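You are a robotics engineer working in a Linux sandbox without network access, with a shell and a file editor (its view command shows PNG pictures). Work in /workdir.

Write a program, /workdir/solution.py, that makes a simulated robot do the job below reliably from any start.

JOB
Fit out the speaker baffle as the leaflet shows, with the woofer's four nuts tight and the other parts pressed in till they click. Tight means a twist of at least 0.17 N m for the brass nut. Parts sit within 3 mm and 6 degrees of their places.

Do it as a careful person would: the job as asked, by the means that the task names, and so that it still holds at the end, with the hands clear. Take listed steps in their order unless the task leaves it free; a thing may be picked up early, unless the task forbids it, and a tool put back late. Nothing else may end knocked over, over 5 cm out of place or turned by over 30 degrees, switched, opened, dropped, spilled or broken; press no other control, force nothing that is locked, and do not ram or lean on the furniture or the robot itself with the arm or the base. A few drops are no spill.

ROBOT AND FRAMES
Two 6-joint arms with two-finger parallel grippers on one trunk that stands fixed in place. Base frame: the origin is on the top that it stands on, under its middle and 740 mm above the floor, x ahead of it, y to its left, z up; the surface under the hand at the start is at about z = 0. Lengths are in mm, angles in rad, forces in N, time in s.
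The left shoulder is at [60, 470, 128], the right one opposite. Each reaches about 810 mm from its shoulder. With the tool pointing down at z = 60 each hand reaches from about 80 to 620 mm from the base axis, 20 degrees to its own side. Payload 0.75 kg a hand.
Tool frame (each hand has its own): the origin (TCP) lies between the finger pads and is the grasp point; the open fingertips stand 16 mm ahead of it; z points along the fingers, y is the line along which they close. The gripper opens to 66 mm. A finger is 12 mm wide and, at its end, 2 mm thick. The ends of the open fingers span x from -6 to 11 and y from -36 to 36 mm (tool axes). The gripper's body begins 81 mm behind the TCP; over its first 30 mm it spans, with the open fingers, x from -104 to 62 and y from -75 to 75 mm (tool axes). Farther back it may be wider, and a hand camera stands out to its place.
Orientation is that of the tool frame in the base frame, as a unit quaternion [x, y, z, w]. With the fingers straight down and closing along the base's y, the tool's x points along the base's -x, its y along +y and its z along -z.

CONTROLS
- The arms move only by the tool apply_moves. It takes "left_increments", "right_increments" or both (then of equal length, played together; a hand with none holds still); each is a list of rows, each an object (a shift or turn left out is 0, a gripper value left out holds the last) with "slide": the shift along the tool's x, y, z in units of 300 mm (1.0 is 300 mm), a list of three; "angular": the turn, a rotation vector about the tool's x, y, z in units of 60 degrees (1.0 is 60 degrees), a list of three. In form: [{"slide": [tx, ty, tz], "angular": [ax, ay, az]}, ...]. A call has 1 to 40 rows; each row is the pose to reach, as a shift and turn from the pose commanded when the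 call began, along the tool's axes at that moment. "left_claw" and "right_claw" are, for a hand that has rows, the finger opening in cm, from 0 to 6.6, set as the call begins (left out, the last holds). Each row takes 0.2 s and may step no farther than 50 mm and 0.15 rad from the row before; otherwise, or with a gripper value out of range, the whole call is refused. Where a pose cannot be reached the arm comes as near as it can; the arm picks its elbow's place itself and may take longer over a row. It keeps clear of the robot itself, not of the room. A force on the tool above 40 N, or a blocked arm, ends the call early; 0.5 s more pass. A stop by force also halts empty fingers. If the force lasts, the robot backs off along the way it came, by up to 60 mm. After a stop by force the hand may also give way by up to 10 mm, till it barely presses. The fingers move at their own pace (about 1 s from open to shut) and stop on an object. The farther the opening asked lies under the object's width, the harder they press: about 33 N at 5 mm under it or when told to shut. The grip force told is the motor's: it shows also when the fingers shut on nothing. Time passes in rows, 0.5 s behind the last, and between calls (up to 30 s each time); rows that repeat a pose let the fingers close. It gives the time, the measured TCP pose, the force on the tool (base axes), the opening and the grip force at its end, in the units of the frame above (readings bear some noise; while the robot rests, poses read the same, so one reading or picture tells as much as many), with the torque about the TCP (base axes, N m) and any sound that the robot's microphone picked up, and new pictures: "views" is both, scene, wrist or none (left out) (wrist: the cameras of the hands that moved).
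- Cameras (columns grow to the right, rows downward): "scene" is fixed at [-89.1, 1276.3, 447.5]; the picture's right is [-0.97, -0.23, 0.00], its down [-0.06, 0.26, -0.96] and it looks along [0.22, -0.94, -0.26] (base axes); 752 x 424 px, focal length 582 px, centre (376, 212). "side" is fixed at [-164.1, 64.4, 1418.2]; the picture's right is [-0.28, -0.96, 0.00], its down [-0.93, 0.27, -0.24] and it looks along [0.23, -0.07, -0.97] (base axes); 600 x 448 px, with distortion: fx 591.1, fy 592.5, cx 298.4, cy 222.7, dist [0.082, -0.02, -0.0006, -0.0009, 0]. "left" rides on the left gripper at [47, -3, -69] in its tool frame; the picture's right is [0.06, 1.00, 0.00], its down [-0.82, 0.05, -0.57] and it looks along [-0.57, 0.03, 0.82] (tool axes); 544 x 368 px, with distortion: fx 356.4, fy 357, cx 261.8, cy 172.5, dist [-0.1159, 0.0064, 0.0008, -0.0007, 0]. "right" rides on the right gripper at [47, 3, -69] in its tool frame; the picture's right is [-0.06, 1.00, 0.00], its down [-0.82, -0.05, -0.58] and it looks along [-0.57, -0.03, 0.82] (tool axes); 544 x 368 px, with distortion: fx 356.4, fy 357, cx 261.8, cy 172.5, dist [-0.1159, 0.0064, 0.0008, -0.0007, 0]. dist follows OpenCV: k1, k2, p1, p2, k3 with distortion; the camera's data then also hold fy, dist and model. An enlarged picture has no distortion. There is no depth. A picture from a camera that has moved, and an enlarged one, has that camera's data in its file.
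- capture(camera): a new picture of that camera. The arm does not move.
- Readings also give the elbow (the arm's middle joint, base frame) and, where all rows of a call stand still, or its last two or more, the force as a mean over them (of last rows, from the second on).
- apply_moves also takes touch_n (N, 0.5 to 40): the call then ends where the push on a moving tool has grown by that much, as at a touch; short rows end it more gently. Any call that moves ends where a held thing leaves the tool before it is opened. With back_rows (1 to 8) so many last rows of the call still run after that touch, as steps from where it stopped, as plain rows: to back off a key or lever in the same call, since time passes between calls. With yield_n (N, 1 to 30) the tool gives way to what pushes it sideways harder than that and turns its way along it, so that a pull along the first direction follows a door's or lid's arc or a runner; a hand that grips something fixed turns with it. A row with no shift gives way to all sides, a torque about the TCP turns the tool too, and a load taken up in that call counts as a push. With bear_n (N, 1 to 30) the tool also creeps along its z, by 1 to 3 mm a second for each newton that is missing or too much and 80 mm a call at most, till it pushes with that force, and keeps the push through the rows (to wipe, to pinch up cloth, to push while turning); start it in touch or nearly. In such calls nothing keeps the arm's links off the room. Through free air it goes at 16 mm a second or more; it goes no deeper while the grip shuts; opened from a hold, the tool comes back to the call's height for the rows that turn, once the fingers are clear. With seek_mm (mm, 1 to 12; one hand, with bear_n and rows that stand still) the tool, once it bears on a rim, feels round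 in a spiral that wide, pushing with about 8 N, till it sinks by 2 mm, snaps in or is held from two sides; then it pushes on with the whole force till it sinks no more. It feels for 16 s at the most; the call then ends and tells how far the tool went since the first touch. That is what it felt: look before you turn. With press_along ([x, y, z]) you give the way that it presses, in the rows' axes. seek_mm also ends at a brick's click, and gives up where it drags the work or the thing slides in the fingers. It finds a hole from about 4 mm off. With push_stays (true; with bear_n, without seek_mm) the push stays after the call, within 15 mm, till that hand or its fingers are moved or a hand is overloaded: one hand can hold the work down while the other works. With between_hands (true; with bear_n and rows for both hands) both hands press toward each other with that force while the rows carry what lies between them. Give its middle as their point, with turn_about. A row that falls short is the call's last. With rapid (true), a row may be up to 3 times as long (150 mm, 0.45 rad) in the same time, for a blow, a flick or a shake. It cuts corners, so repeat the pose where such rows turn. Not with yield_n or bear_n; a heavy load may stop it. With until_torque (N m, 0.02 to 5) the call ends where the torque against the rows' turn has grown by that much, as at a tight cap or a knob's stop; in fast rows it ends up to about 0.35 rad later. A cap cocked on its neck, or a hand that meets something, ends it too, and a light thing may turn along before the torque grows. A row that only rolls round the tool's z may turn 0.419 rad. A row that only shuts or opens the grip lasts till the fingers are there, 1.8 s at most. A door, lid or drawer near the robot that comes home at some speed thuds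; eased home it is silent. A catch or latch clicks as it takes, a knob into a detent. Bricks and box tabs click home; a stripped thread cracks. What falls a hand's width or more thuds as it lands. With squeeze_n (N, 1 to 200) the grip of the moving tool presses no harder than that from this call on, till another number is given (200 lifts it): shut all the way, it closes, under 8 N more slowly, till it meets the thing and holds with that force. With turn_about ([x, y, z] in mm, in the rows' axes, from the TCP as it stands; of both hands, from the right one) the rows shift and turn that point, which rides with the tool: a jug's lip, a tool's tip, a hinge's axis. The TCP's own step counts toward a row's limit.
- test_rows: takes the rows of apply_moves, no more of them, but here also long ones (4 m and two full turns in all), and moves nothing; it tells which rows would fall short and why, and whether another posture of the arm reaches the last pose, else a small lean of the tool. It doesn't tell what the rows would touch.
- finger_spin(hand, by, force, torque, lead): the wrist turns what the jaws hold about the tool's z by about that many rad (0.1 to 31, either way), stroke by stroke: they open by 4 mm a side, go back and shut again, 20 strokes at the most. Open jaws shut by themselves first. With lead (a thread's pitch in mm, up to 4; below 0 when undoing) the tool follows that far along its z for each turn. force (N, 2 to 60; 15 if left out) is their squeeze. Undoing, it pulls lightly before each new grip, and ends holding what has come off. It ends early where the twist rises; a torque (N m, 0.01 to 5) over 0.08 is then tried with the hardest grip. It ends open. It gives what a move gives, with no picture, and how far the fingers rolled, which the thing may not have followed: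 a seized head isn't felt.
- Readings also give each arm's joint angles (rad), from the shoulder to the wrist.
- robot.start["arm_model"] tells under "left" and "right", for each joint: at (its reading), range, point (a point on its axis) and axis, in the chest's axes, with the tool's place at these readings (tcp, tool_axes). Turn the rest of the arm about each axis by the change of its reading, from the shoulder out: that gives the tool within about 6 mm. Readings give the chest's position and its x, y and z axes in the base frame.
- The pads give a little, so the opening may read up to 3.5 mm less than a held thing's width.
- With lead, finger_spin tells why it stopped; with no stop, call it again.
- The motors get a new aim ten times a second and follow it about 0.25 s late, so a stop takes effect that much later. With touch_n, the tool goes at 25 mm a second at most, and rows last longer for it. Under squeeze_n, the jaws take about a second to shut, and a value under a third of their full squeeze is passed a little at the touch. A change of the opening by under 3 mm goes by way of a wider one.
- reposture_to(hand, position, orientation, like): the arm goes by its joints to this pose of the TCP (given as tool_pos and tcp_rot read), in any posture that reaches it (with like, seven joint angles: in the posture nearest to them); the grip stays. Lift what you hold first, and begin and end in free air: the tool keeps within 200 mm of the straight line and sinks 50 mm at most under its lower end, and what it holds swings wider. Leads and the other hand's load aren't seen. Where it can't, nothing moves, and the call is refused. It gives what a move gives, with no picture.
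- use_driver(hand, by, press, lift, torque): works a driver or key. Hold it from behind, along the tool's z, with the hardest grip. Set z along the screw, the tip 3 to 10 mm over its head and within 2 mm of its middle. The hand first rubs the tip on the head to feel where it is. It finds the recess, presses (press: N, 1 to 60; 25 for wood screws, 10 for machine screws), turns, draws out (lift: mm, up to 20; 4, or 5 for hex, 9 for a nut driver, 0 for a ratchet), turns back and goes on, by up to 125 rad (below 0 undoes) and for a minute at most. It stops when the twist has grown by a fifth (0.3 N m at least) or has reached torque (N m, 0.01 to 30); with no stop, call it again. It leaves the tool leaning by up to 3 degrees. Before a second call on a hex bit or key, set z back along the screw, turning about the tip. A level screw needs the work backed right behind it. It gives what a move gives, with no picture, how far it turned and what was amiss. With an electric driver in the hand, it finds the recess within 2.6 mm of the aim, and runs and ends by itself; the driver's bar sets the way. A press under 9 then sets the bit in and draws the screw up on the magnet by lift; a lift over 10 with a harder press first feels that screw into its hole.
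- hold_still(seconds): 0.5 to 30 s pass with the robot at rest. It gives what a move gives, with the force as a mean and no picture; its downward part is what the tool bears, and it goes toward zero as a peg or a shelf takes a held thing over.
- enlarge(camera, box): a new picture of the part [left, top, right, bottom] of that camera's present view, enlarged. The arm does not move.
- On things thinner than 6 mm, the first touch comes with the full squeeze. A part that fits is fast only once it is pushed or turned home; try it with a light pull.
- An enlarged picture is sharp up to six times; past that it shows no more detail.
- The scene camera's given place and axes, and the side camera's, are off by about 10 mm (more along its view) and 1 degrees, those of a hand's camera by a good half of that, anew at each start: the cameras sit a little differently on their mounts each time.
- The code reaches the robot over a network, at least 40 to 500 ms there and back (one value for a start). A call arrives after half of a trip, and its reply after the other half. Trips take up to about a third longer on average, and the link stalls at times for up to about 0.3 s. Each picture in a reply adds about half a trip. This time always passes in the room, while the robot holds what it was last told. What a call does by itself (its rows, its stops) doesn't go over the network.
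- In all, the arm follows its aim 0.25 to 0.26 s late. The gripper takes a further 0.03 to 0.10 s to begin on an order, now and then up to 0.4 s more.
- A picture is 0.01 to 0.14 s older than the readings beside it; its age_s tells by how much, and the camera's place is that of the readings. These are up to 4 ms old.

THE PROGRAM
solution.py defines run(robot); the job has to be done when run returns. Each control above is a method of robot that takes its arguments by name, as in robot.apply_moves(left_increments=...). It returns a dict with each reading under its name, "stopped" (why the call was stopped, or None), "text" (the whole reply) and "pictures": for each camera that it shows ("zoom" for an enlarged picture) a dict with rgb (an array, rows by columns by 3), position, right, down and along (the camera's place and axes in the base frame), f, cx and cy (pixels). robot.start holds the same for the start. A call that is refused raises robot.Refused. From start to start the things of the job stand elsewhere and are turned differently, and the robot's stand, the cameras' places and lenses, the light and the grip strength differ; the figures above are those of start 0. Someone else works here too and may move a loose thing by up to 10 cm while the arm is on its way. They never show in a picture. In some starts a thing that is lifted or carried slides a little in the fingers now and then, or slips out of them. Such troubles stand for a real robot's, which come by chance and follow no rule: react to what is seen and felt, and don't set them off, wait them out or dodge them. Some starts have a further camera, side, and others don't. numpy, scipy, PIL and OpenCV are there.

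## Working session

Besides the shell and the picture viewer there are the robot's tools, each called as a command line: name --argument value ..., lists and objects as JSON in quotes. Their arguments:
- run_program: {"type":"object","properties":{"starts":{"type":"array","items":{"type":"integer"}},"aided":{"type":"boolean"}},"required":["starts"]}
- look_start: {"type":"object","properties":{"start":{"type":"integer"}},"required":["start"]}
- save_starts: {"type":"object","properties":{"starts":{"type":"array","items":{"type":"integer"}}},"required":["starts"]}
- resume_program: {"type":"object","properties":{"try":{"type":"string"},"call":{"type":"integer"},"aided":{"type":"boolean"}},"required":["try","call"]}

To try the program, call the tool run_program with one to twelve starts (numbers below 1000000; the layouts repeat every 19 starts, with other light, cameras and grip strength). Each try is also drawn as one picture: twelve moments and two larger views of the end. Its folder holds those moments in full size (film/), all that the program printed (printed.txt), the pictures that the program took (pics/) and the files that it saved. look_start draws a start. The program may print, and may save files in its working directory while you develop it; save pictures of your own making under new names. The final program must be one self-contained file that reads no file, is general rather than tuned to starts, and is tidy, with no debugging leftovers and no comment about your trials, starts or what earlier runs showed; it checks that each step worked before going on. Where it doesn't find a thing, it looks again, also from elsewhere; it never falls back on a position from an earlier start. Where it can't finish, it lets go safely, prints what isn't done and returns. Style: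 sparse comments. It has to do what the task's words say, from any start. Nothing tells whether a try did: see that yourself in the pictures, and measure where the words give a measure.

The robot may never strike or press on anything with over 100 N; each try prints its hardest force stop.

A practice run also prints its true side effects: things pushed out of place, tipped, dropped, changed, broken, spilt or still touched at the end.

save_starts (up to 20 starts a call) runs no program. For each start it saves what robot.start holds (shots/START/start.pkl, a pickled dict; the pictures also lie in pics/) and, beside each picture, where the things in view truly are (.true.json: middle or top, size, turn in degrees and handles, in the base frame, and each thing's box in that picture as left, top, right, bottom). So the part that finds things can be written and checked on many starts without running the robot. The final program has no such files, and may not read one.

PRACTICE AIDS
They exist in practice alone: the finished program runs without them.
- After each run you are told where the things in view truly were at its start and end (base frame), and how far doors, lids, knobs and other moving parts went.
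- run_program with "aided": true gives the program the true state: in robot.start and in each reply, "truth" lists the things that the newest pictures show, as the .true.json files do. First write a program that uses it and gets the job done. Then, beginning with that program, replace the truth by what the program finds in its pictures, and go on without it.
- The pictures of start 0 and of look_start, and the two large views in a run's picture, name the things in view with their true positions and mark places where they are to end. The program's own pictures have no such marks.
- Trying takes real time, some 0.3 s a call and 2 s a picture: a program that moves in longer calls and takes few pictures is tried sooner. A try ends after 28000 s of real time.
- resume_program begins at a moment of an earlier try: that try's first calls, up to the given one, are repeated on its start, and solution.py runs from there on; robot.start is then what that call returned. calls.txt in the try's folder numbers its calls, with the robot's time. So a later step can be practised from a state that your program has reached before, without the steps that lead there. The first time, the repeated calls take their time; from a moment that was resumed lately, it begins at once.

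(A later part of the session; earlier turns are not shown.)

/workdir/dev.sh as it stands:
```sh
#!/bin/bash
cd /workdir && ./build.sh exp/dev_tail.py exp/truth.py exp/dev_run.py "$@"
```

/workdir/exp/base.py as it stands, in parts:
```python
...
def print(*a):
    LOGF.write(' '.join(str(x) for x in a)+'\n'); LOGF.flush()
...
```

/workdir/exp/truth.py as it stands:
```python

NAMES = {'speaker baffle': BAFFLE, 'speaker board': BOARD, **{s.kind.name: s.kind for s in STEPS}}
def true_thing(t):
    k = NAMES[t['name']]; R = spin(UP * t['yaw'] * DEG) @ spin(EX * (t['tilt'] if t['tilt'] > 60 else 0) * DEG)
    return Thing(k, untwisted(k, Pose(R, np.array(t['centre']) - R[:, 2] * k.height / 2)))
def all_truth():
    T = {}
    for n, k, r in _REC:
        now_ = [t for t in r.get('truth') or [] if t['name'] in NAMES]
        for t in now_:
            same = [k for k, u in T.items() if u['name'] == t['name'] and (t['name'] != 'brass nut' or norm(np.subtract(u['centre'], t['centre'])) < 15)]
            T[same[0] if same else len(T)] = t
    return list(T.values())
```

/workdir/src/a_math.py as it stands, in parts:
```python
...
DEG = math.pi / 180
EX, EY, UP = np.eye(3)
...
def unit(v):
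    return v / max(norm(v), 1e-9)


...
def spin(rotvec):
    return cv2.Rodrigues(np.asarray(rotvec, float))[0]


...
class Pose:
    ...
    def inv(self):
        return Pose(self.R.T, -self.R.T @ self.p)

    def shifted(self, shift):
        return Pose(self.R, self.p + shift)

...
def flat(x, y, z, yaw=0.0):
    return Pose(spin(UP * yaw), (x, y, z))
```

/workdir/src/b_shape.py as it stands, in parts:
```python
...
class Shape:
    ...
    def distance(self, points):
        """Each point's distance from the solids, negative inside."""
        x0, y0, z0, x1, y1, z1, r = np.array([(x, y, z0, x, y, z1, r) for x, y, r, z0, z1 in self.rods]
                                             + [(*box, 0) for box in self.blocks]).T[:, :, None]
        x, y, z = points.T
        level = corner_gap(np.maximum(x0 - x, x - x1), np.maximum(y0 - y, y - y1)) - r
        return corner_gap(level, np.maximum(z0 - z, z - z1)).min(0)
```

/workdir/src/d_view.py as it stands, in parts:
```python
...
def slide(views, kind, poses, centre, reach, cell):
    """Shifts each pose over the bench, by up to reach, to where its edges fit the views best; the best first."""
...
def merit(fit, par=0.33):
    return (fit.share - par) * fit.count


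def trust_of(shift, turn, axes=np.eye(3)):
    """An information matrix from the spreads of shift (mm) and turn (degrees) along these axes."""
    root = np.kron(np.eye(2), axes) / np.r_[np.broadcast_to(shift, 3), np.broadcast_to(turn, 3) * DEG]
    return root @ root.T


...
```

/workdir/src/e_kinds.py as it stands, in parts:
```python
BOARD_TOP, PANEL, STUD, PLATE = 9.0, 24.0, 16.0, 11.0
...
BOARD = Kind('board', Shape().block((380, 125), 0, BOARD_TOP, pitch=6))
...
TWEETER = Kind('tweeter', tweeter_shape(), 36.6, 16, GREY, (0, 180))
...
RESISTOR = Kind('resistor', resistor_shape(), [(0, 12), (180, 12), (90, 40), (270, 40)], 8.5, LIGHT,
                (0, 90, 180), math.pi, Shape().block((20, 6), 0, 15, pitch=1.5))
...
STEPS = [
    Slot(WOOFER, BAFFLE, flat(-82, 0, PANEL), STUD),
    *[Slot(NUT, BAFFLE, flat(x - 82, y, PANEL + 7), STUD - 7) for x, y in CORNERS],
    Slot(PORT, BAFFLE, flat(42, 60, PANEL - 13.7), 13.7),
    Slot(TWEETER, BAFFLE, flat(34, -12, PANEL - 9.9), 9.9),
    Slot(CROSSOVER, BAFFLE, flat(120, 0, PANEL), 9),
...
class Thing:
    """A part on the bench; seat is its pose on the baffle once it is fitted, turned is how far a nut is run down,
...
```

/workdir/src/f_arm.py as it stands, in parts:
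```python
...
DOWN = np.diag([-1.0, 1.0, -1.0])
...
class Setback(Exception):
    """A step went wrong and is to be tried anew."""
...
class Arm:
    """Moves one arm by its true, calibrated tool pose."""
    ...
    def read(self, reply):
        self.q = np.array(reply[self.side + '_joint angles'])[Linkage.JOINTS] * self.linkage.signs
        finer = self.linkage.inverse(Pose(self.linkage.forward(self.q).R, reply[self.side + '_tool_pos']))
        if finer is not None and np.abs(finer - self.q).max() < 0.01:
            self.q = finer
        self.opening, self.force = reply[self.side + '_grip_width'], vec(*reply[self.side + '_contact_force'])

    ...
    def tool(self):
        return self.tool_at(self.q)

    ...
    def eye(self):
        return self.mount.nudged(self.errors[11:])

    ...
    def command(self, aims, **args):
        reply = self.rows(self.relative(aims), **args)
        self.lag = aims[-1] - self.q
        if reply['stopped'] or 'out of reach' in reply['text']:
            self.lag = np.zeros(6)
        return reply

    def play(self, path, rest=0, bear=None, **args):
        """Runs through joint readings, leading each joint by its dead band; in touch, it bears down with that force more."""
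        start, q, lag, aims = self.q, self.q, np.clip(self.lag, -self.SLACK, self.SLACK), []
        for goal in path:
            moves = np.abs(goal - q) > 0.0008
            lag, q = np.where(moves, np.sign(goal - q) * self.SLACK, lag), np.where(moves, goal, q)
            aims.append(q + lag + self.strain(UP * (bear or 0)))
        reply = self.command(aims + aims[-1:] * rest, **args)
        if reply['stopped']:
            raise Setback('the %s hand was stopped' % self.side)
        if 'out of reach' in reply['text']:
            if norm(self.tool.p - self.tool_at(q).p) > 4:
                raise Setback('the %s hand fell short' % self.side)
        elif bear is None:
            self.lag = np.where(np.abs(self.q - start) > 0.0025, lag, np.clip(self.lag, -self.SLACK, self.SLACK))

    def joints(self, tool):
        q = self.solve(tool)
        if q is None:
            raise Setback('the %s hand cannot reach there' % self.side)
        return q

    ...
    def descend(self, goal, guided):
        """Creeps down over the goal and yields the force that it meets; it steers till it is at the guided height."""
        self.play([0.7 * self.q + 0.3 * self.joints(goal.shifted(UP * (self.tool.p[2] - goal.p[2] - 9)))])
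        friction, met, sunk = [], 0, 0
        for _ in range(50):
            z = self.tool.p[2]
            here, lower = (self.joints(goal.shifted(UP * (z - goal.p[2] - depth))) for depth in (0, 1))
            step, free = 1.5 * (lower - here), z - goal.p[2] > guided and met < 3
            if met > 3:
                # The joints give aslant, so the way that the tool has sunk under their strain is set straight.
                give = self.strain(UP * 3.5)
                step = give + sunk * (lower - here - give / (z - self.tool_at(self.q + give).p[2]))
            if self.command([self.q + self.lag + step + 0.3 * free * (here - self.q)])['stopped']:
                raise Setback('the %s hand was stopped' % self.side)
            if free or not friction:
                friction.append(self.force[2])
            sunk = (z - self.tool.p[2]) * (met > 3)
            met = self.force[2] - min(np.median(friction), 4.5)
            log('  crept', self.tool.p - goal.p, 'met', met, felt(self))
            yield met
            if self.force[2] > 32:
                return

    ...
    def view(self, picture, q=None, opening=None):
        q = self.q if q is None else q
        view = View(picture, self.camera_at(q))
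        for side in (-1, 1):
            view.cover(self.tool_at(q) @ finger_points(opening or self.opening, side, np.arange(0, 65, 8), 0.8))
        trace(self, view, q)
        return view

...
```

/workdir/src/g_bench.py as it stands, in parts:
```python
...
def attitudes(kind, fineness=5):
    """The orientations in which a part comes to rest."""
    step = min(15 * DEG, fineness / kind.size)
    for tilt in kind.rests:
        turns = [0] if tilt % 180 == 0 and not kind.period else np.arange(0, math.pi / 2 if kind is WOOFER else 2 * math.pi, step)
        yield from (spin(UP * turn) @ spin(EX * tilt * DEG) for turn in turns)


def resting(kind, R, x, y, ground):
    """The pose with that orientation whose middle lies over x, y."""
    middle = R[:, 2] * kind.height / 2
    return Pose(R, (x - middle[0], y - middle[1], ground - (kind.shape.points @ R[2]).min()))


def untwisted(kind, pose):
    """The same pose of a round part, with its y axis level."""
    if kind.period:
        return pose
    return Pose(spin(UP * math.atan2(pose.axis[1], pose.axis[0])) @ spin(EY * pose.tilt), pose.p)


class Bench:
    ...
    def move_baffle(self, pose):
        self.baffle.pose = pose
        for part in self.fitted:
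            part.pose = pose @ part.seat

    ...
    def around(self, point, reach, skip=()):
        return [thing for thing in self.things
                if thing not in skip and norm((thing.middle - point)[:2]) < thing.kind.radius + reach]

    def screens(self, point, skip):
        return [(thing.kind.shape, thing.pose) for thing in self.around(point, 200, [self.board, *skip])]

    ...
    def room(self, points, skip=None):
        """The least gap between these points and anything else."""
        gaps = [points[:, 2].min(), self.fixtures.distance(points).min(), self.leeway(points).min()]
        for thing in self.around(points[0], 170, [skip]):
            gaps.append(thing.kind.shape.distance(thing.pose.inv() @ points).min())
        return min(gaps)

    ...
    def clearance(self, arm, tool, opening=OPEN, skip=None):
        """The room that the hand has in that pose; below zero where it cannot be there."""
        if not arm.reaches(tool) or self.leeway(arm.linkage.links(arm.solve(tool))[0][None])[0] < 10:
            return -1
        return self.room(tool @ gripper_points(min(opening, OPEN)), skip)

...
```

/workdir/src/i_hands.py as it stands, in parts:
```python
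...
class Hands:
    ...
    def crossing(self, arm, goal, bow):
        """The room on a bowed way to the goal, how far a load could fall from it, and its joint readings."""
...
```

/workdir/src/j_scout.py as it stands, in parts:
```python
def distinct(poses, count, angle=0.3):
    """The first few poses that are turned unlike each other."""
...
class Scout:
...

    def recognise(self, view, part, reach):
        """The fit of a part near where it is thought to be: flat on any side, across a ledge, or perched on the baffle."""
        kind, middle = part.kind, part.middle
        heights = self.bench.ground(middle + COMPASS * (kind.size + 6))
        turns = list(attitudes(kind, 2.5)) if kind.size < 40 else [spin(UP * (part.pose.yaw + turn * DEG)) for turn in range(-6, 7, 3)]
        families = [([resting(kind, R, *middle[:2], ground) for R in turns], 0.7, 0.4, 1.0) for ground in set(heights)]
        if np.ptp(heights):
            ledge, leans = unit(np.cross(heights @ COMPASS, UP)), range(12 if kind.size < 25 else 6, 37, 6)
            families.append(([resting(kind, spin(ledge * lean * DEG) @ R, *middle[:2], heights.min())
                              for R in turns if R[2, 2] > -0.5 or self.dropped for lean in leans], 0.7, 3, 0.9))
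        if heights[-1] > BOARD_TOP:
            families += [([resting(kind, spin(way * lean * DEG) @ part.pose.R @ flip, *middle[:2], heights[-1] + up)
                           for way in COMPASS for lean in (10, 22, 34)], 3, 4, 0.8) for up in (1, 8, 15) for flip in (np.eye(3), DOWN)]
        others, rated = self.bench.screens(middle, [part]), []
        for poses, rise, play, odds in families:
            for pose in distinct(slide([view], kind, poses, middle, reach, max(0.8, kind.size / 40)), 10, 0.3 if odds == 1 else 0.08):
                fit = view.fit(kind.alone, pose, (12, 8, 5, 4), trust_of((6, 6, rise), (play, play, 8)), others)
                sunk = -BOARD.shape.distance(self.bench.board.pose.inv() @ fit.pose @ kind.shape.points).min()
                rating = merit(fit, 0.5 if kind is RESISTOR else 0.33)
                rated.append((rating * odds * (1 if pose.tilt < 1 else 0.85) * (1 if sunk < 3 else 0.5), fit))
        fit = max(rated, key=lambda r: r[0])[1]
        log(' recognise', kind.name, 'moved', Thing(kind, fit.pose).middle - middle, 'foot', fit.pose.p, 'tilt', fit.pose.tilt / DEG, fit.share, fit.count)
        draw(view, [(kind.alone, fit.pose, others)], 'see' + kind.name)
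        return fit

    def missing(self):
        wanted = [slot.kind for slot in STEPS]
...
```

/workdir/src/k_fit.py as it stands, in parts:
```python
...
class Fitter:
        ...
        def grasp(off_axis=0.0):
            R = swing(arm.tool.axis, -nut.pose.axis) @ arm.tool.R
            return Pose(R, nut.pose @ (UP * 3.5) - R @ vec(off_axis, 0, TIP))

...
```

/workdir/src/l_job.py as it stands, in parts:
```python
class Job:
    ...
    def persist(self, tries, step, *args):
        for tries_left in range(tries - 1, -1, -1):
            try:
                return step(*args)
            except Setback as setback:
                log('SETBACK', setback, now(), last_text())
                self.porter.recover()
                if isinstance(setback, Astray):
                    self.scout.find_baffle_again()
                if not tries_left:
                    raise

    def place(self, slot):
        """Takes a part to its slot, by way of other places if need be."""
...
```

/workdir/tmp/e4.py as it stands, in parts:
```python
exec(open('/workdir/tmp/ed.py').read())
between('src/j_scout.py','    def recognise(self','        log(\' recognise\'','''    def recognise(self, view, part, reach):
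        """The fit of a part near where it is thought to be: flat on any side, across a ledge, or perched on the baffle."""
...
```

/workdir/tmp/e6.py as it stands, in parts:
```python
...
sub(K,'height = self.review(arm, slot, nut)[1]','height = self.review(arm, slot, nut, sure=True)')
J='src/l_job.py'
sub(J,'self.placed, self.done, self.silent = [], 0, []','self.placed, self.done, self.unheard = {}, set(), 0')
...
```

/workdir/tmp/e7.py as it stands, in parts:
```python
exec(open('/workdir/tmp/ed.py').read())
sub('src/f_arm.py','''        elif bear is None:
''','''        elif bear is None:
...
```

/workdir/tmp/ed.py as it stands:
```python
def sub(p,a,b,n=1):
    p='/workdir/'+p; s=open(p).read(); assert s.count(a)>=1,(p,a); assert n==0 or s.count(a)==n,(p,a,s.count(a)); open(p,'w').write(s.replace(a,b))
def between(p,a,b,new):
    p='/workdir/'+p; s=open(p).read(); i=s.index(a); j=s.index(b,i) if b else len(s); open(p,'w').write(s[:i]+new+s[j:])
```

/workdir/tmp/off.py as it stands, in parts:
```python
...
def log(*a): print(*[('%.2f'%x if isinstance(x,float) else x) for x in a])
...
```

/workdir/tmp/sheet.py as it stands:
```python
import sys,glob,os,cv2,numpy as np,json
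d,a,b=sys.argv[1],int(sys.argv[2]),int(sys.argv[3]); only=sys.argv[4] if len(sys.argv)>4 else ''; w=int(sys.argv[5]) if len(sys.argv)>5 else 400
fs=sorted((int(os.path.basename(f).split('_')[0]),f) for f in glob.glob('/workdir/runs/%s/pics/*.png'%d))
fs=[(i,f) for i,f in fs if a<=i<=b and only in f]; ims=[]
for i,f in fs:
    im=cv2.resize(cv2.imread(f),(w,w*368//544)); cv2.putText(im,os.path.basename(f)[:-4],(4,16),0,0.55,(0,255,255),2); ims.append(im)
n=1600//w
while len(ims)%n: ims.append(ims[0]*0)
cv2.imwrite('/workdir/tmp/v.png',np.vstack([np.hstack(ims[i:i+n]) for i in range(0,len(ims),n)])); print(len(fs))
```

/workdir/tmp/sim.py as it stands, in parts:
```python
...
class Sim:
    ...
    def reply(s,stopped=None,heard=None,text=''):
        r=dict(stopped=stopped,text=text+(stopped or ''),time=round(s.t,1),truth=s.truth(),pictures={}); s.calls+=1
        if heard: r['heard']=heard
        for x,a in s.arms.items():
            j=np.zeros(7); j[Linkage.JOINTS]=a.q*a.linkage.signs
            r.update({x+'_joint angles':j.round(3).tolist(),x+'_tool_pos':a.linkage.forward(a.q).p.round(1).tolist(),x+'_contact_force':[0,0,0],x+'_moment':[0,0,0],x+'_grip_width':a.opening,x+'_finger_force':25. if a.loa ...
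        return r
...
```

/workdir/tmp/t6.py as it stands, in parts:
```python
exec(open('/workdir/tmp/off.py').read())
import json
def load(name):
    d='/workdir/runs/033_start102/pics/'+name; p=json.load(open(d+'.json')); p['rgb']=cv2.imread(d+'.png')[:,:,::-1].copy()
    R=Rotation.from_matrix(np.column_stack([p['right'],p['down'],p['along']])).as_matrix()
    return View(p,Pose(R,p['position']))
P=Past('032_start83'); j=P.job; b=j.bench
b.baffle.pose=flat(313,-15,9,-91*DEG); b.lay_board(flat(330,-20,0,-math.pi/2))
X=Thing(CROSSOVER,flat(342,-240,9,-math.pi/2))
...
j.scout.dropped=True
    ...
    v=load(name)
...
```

View /workdir/tmp/v1.png

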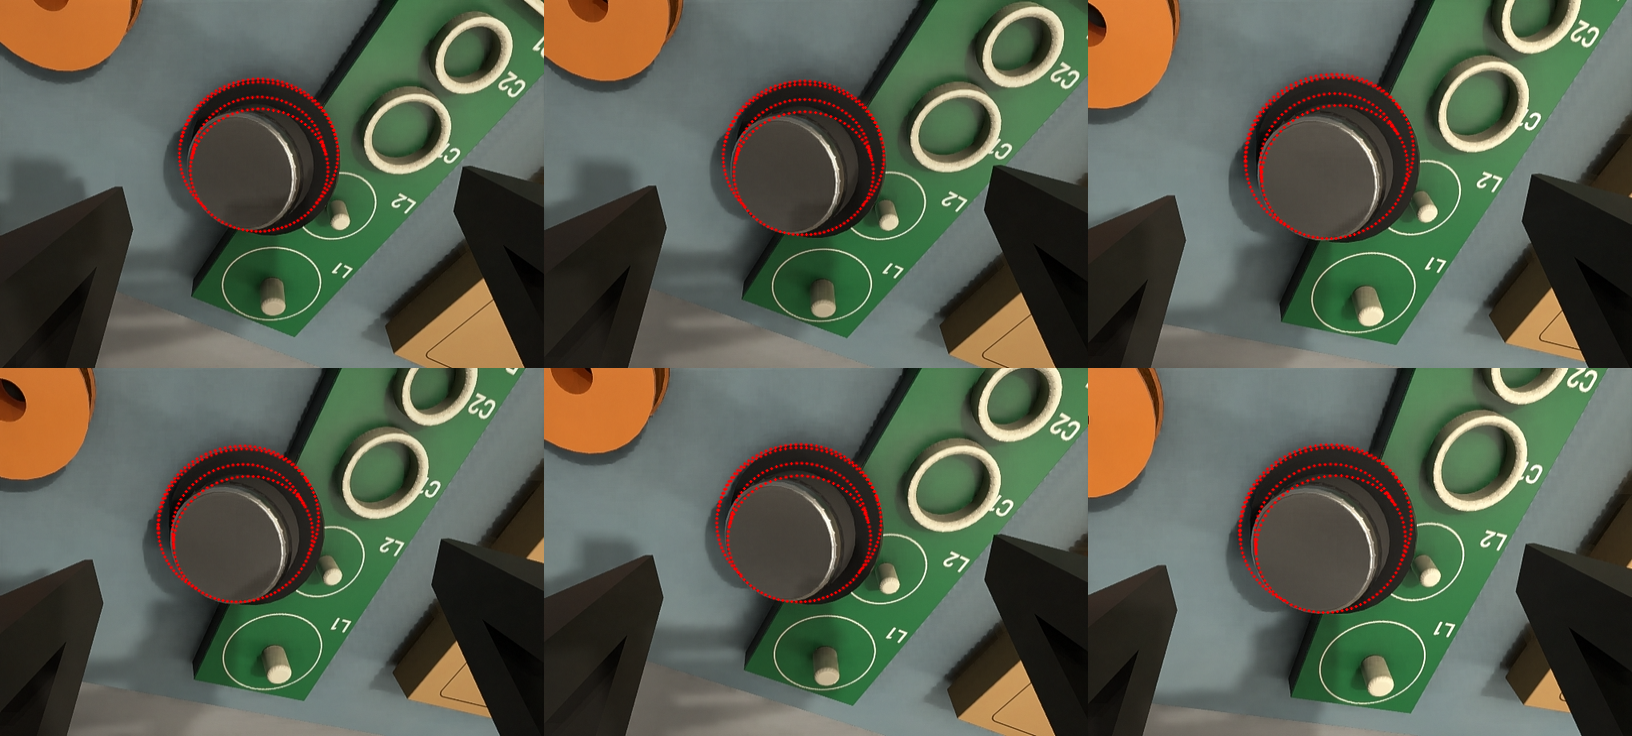

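```bash
cd /workdir; cat > tmp/e.py <<'E'
exec(open('/workdir/tmp/ed.py').read())
between('src/j_scout.py','    def recognise(',"        log(' recognise'",'''    def recognise(self, view, part, reach):
        """The fit of a part near where it is thought to be: flat on any side, across a ledge, or perched on another thing."""
        kind, middle = part.kind, part.middle
        others, rated = self.bench.screens(middle, [part]), []

        def best_with(poses, rise, play, odds):
            for pose in distinct(slide([view], kind, poses, middle, reach, max(0.8, kind.size / 40)), 10, 0.3 if odds == 1 else 0.08):
                fit = view.fit(kind.alone, pose, (12, 8, 5, 4), trust_of((6, 6, rise), (play, play, 8)), others)
                sunk = -BOARD.shape.distance(self.bench.board.pose.inv() @ fit.pose @ kind.shape.points).min()
                rating = merit(fit, 0.5 if kind is RESISTOR else 0.33)
                rated.append((rating * odds * (1 if pose.tilt < 1 else 0.85) * (1 if sunk < 3 else 0.5), fit))
            return max(rated, key=lambda r: r[0])[1]

        heights = self.bench.ground(middle + COMPASS * (kind.size + 6))
        turns = list(attitudes(kind, 2.5)) if kind.size < 40 else [spin(UP * (part.pose.yaw + turn * DEG)) for turn in range(-6, 7, 3)]
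        for ground in set(heights):
            fit = best_with([resting(kind, R, *middle[:2], ground) for R in turns], 0.7, 0.4, 1.0)
        if np.ptp(heights):
            ledge, leans = unit(np.cross(heights @ COMPASS, UP)), range(12 if kind.size < 25 else 6, 37, 6)
            fit = best_with([resting(kind, spin(ledge * lean * DEG) @ R, *middle[:2], heights.min())
                             for R in turns if R[2, 2] > -0.5 or self.dropped for lean in leans], 0.7, 3, 0.9)
        if heights[-1] > BOARD_TOP or self.dropped and fit.share < 0.55 and self.bench.room(middle[None], part, self.bench.board) < kind.size + 6:
            for up, flip in itertools.product((1, 8, 15), (np.eye(3), DOWN)):
                fit = best_with([resting(kind, spin(way * lean * DEG) @ part.pose.R @ flip, *middle[:2], heights[-1] + up)
                                 for way in COMPASS for lean in (10, 22, 34)], 3, 4, 0.8)
''')
sub('src/j_scout.py',"self.dropped and fit.share < 0.55 and self.bench.room(middle[None], part, self.bench.board) < kind.size + 6:","self.dropped and fit.share < 0.55 and self.bench.crowded(part):")
sub('src/g_bench.py',"    def screens(self, point, skip):",'''    def crowded(self, part):
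        """Whether the part lies near enough to another thing to lean on it."""
        reach = part.kind.size + 8
        return any(thing.kind.shape.distance(thing.pose.inv() @ part.middle[None])[0] < reach
                   for thing in self.around(part.middle, reach, [part, self.board]))

    def screens(self, point, skip):''')
sub('src/f_arm.py',"""        if reply['stopped']:
            raise Setback('the %s hand was stopped' % self.side)
        if 'out of reach'""","""        if reply['stopped']:
            raise Setback('the %s hand was stopped (%s)' % (self.side, reply['stopped']))
        if 'out of reach'""")
sub('src/f_arm.py',"""            if self.command([self.q + self.lag + step + 0.3 * free * (here - self.q)])['stopped']:
                raise Setback('the %s hand was stopped' % self.side)
""","""            if stopped := self.command([self.q + self.lag + step + 0.3 * free * (here - self.q)])['stopped']:
                raise Setback('the %s hand was stopped (%s)' % (self.side, stopped))
""")
sub('src/l_job.py',"""                if not tries_left:
                    raise
""","""                if not tries_left:
                    raise
                print('Trying again, because %s.' % setback)
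""")
E
python3 tmp/e.py; python3 tmp/t6.py 639_zoom 718_zoom 774_zoom 840_zoom 918_zoom 974_zoom; cp tmp/v.png tmp/v1.png; python3 tmp/sheet.py 033_start103 612 690 left 400
```

```text
639_zoom crossover 0.70 459
 recognise tweeter moved [2.4 3.4 8.4] foot [ 354.4 -271.7   19.1] tilt 26.36 0.71 358
   middle [ 354.4 -278.6   32.9] 2.8 s
718_zoom crossover 0.69 452
 recognise tweeter moved [2.3 3.3 8.7] foot [ 354.3 -271.9   19.3] tilt 26.27 0.72 355
   middle [ 354.3 -278.7   33.2] 2.7 s
774_zoom crossover 0.68 421
 recognise tweeter moved [2.4 3.5 8.3] foot [ 354.3 -271.6   18.9] tilt 26.61 0.71 364
   middle [ 354.4 -278.5   32.8] 2.1 s
840_zoom crossover 0.69 428
 recognise tweeter moved [2.4 3.4 8.3] foot [ 354.3 -271.7   18.9] tilt 26.50 0.69 362
   middle [ 354.4 -278.6   32.8] 2.7 s
918_zoom crossover 0.69 434
 recognise tweeter moved [2.4 3.4 8.6] foot [ 354.4 -271.8   19.2] tilt 26.28 0.72 353
   middle [ 354.4 -278.6   33.1] 2.8 s
974_zoom crossover 0.67 406
 recognise tweeter moved [2.5 3.4 8.5] foot [ 354.4 -271.7   19.1] tilt 26.41 0.70 358
   middle [ 354.5 -278.6   33. ] 2.6 s
10
```

View /workdir/tmp/v1.png

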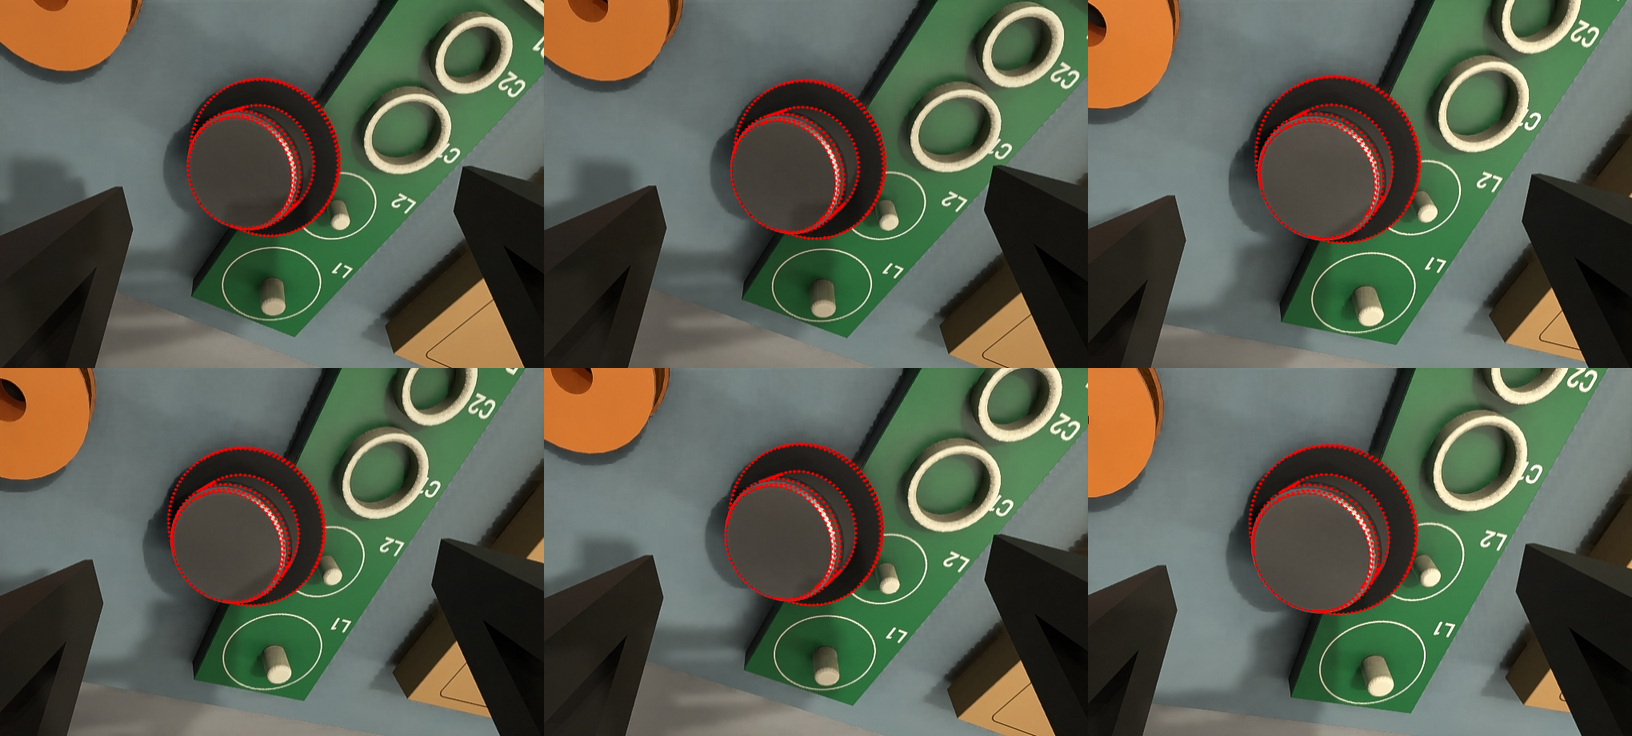

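View /workdir/tmp/v.png

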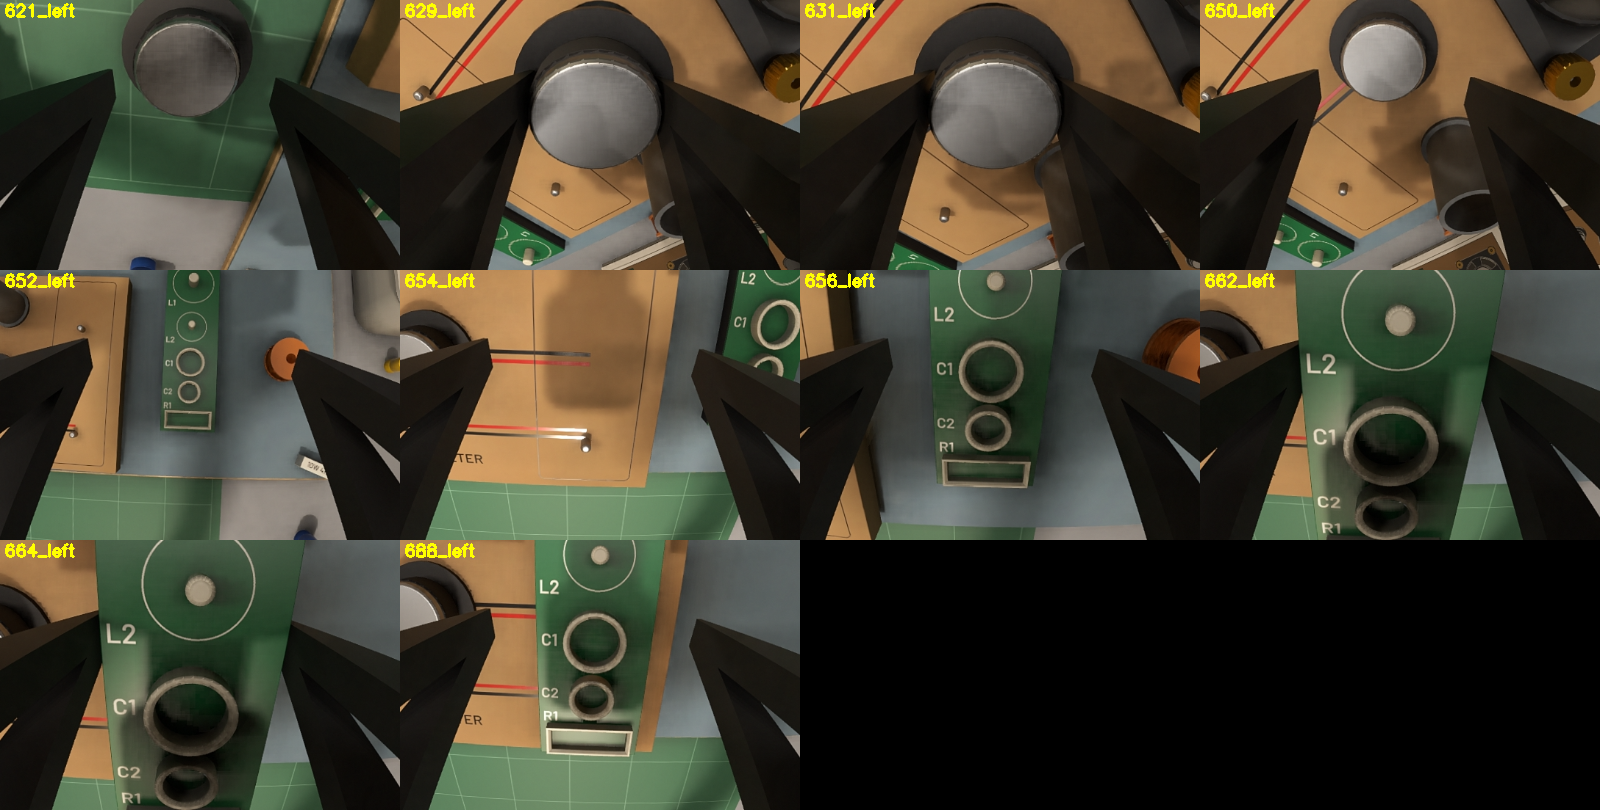

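```bash
cd /workdir; cat >> tmp/t6.py <<'E'
part.pose=untwisted(TWEETER,fit.pose); b.parts.append(part)
for s in STEPS[:6]:
    t=Thing(s.kind,Pose()); t.seat=s.place; b.parts.append(t)
b.move_baffle(b.baffle.pose)
Arm.admits=lambda s,t: True
plan=j.porter.planner.plan(part,STEPS[6]); tool=part.pose@plan.grasp
print(plan.arm.side,plan.cost,plan.final,plan.opening,'tool tilt',180-tool.tilt/DEG,'clear',b.clearance(plan.arm,tool,plan.opening,part))
arm=plan.arm; arm.q=arm.joints(tool.shifted(UP*18)); arm.load=part; arm.held=plan.grasp.inv(); arm.opening=36
goal=(b.baffle.pose@plan.goal@flat(0,0,40))@plan.grasp
print([tuple(round(x) for x in j.hands.crossing(arm,goal,bow)[:2]) for bow in (0,60,-60)])
E
python3 tmp/t6.py 639_zoom | tail -2; cp -r src /tmp/src_bak15; ./dev.sh
```

```text
right 1.8412023700808882 True 50.6 tool tilt 26.360317634642684 clear 17.252190266740442
[(15, 722), (15, 1239), (15, 687)]
2166 solution.py
```

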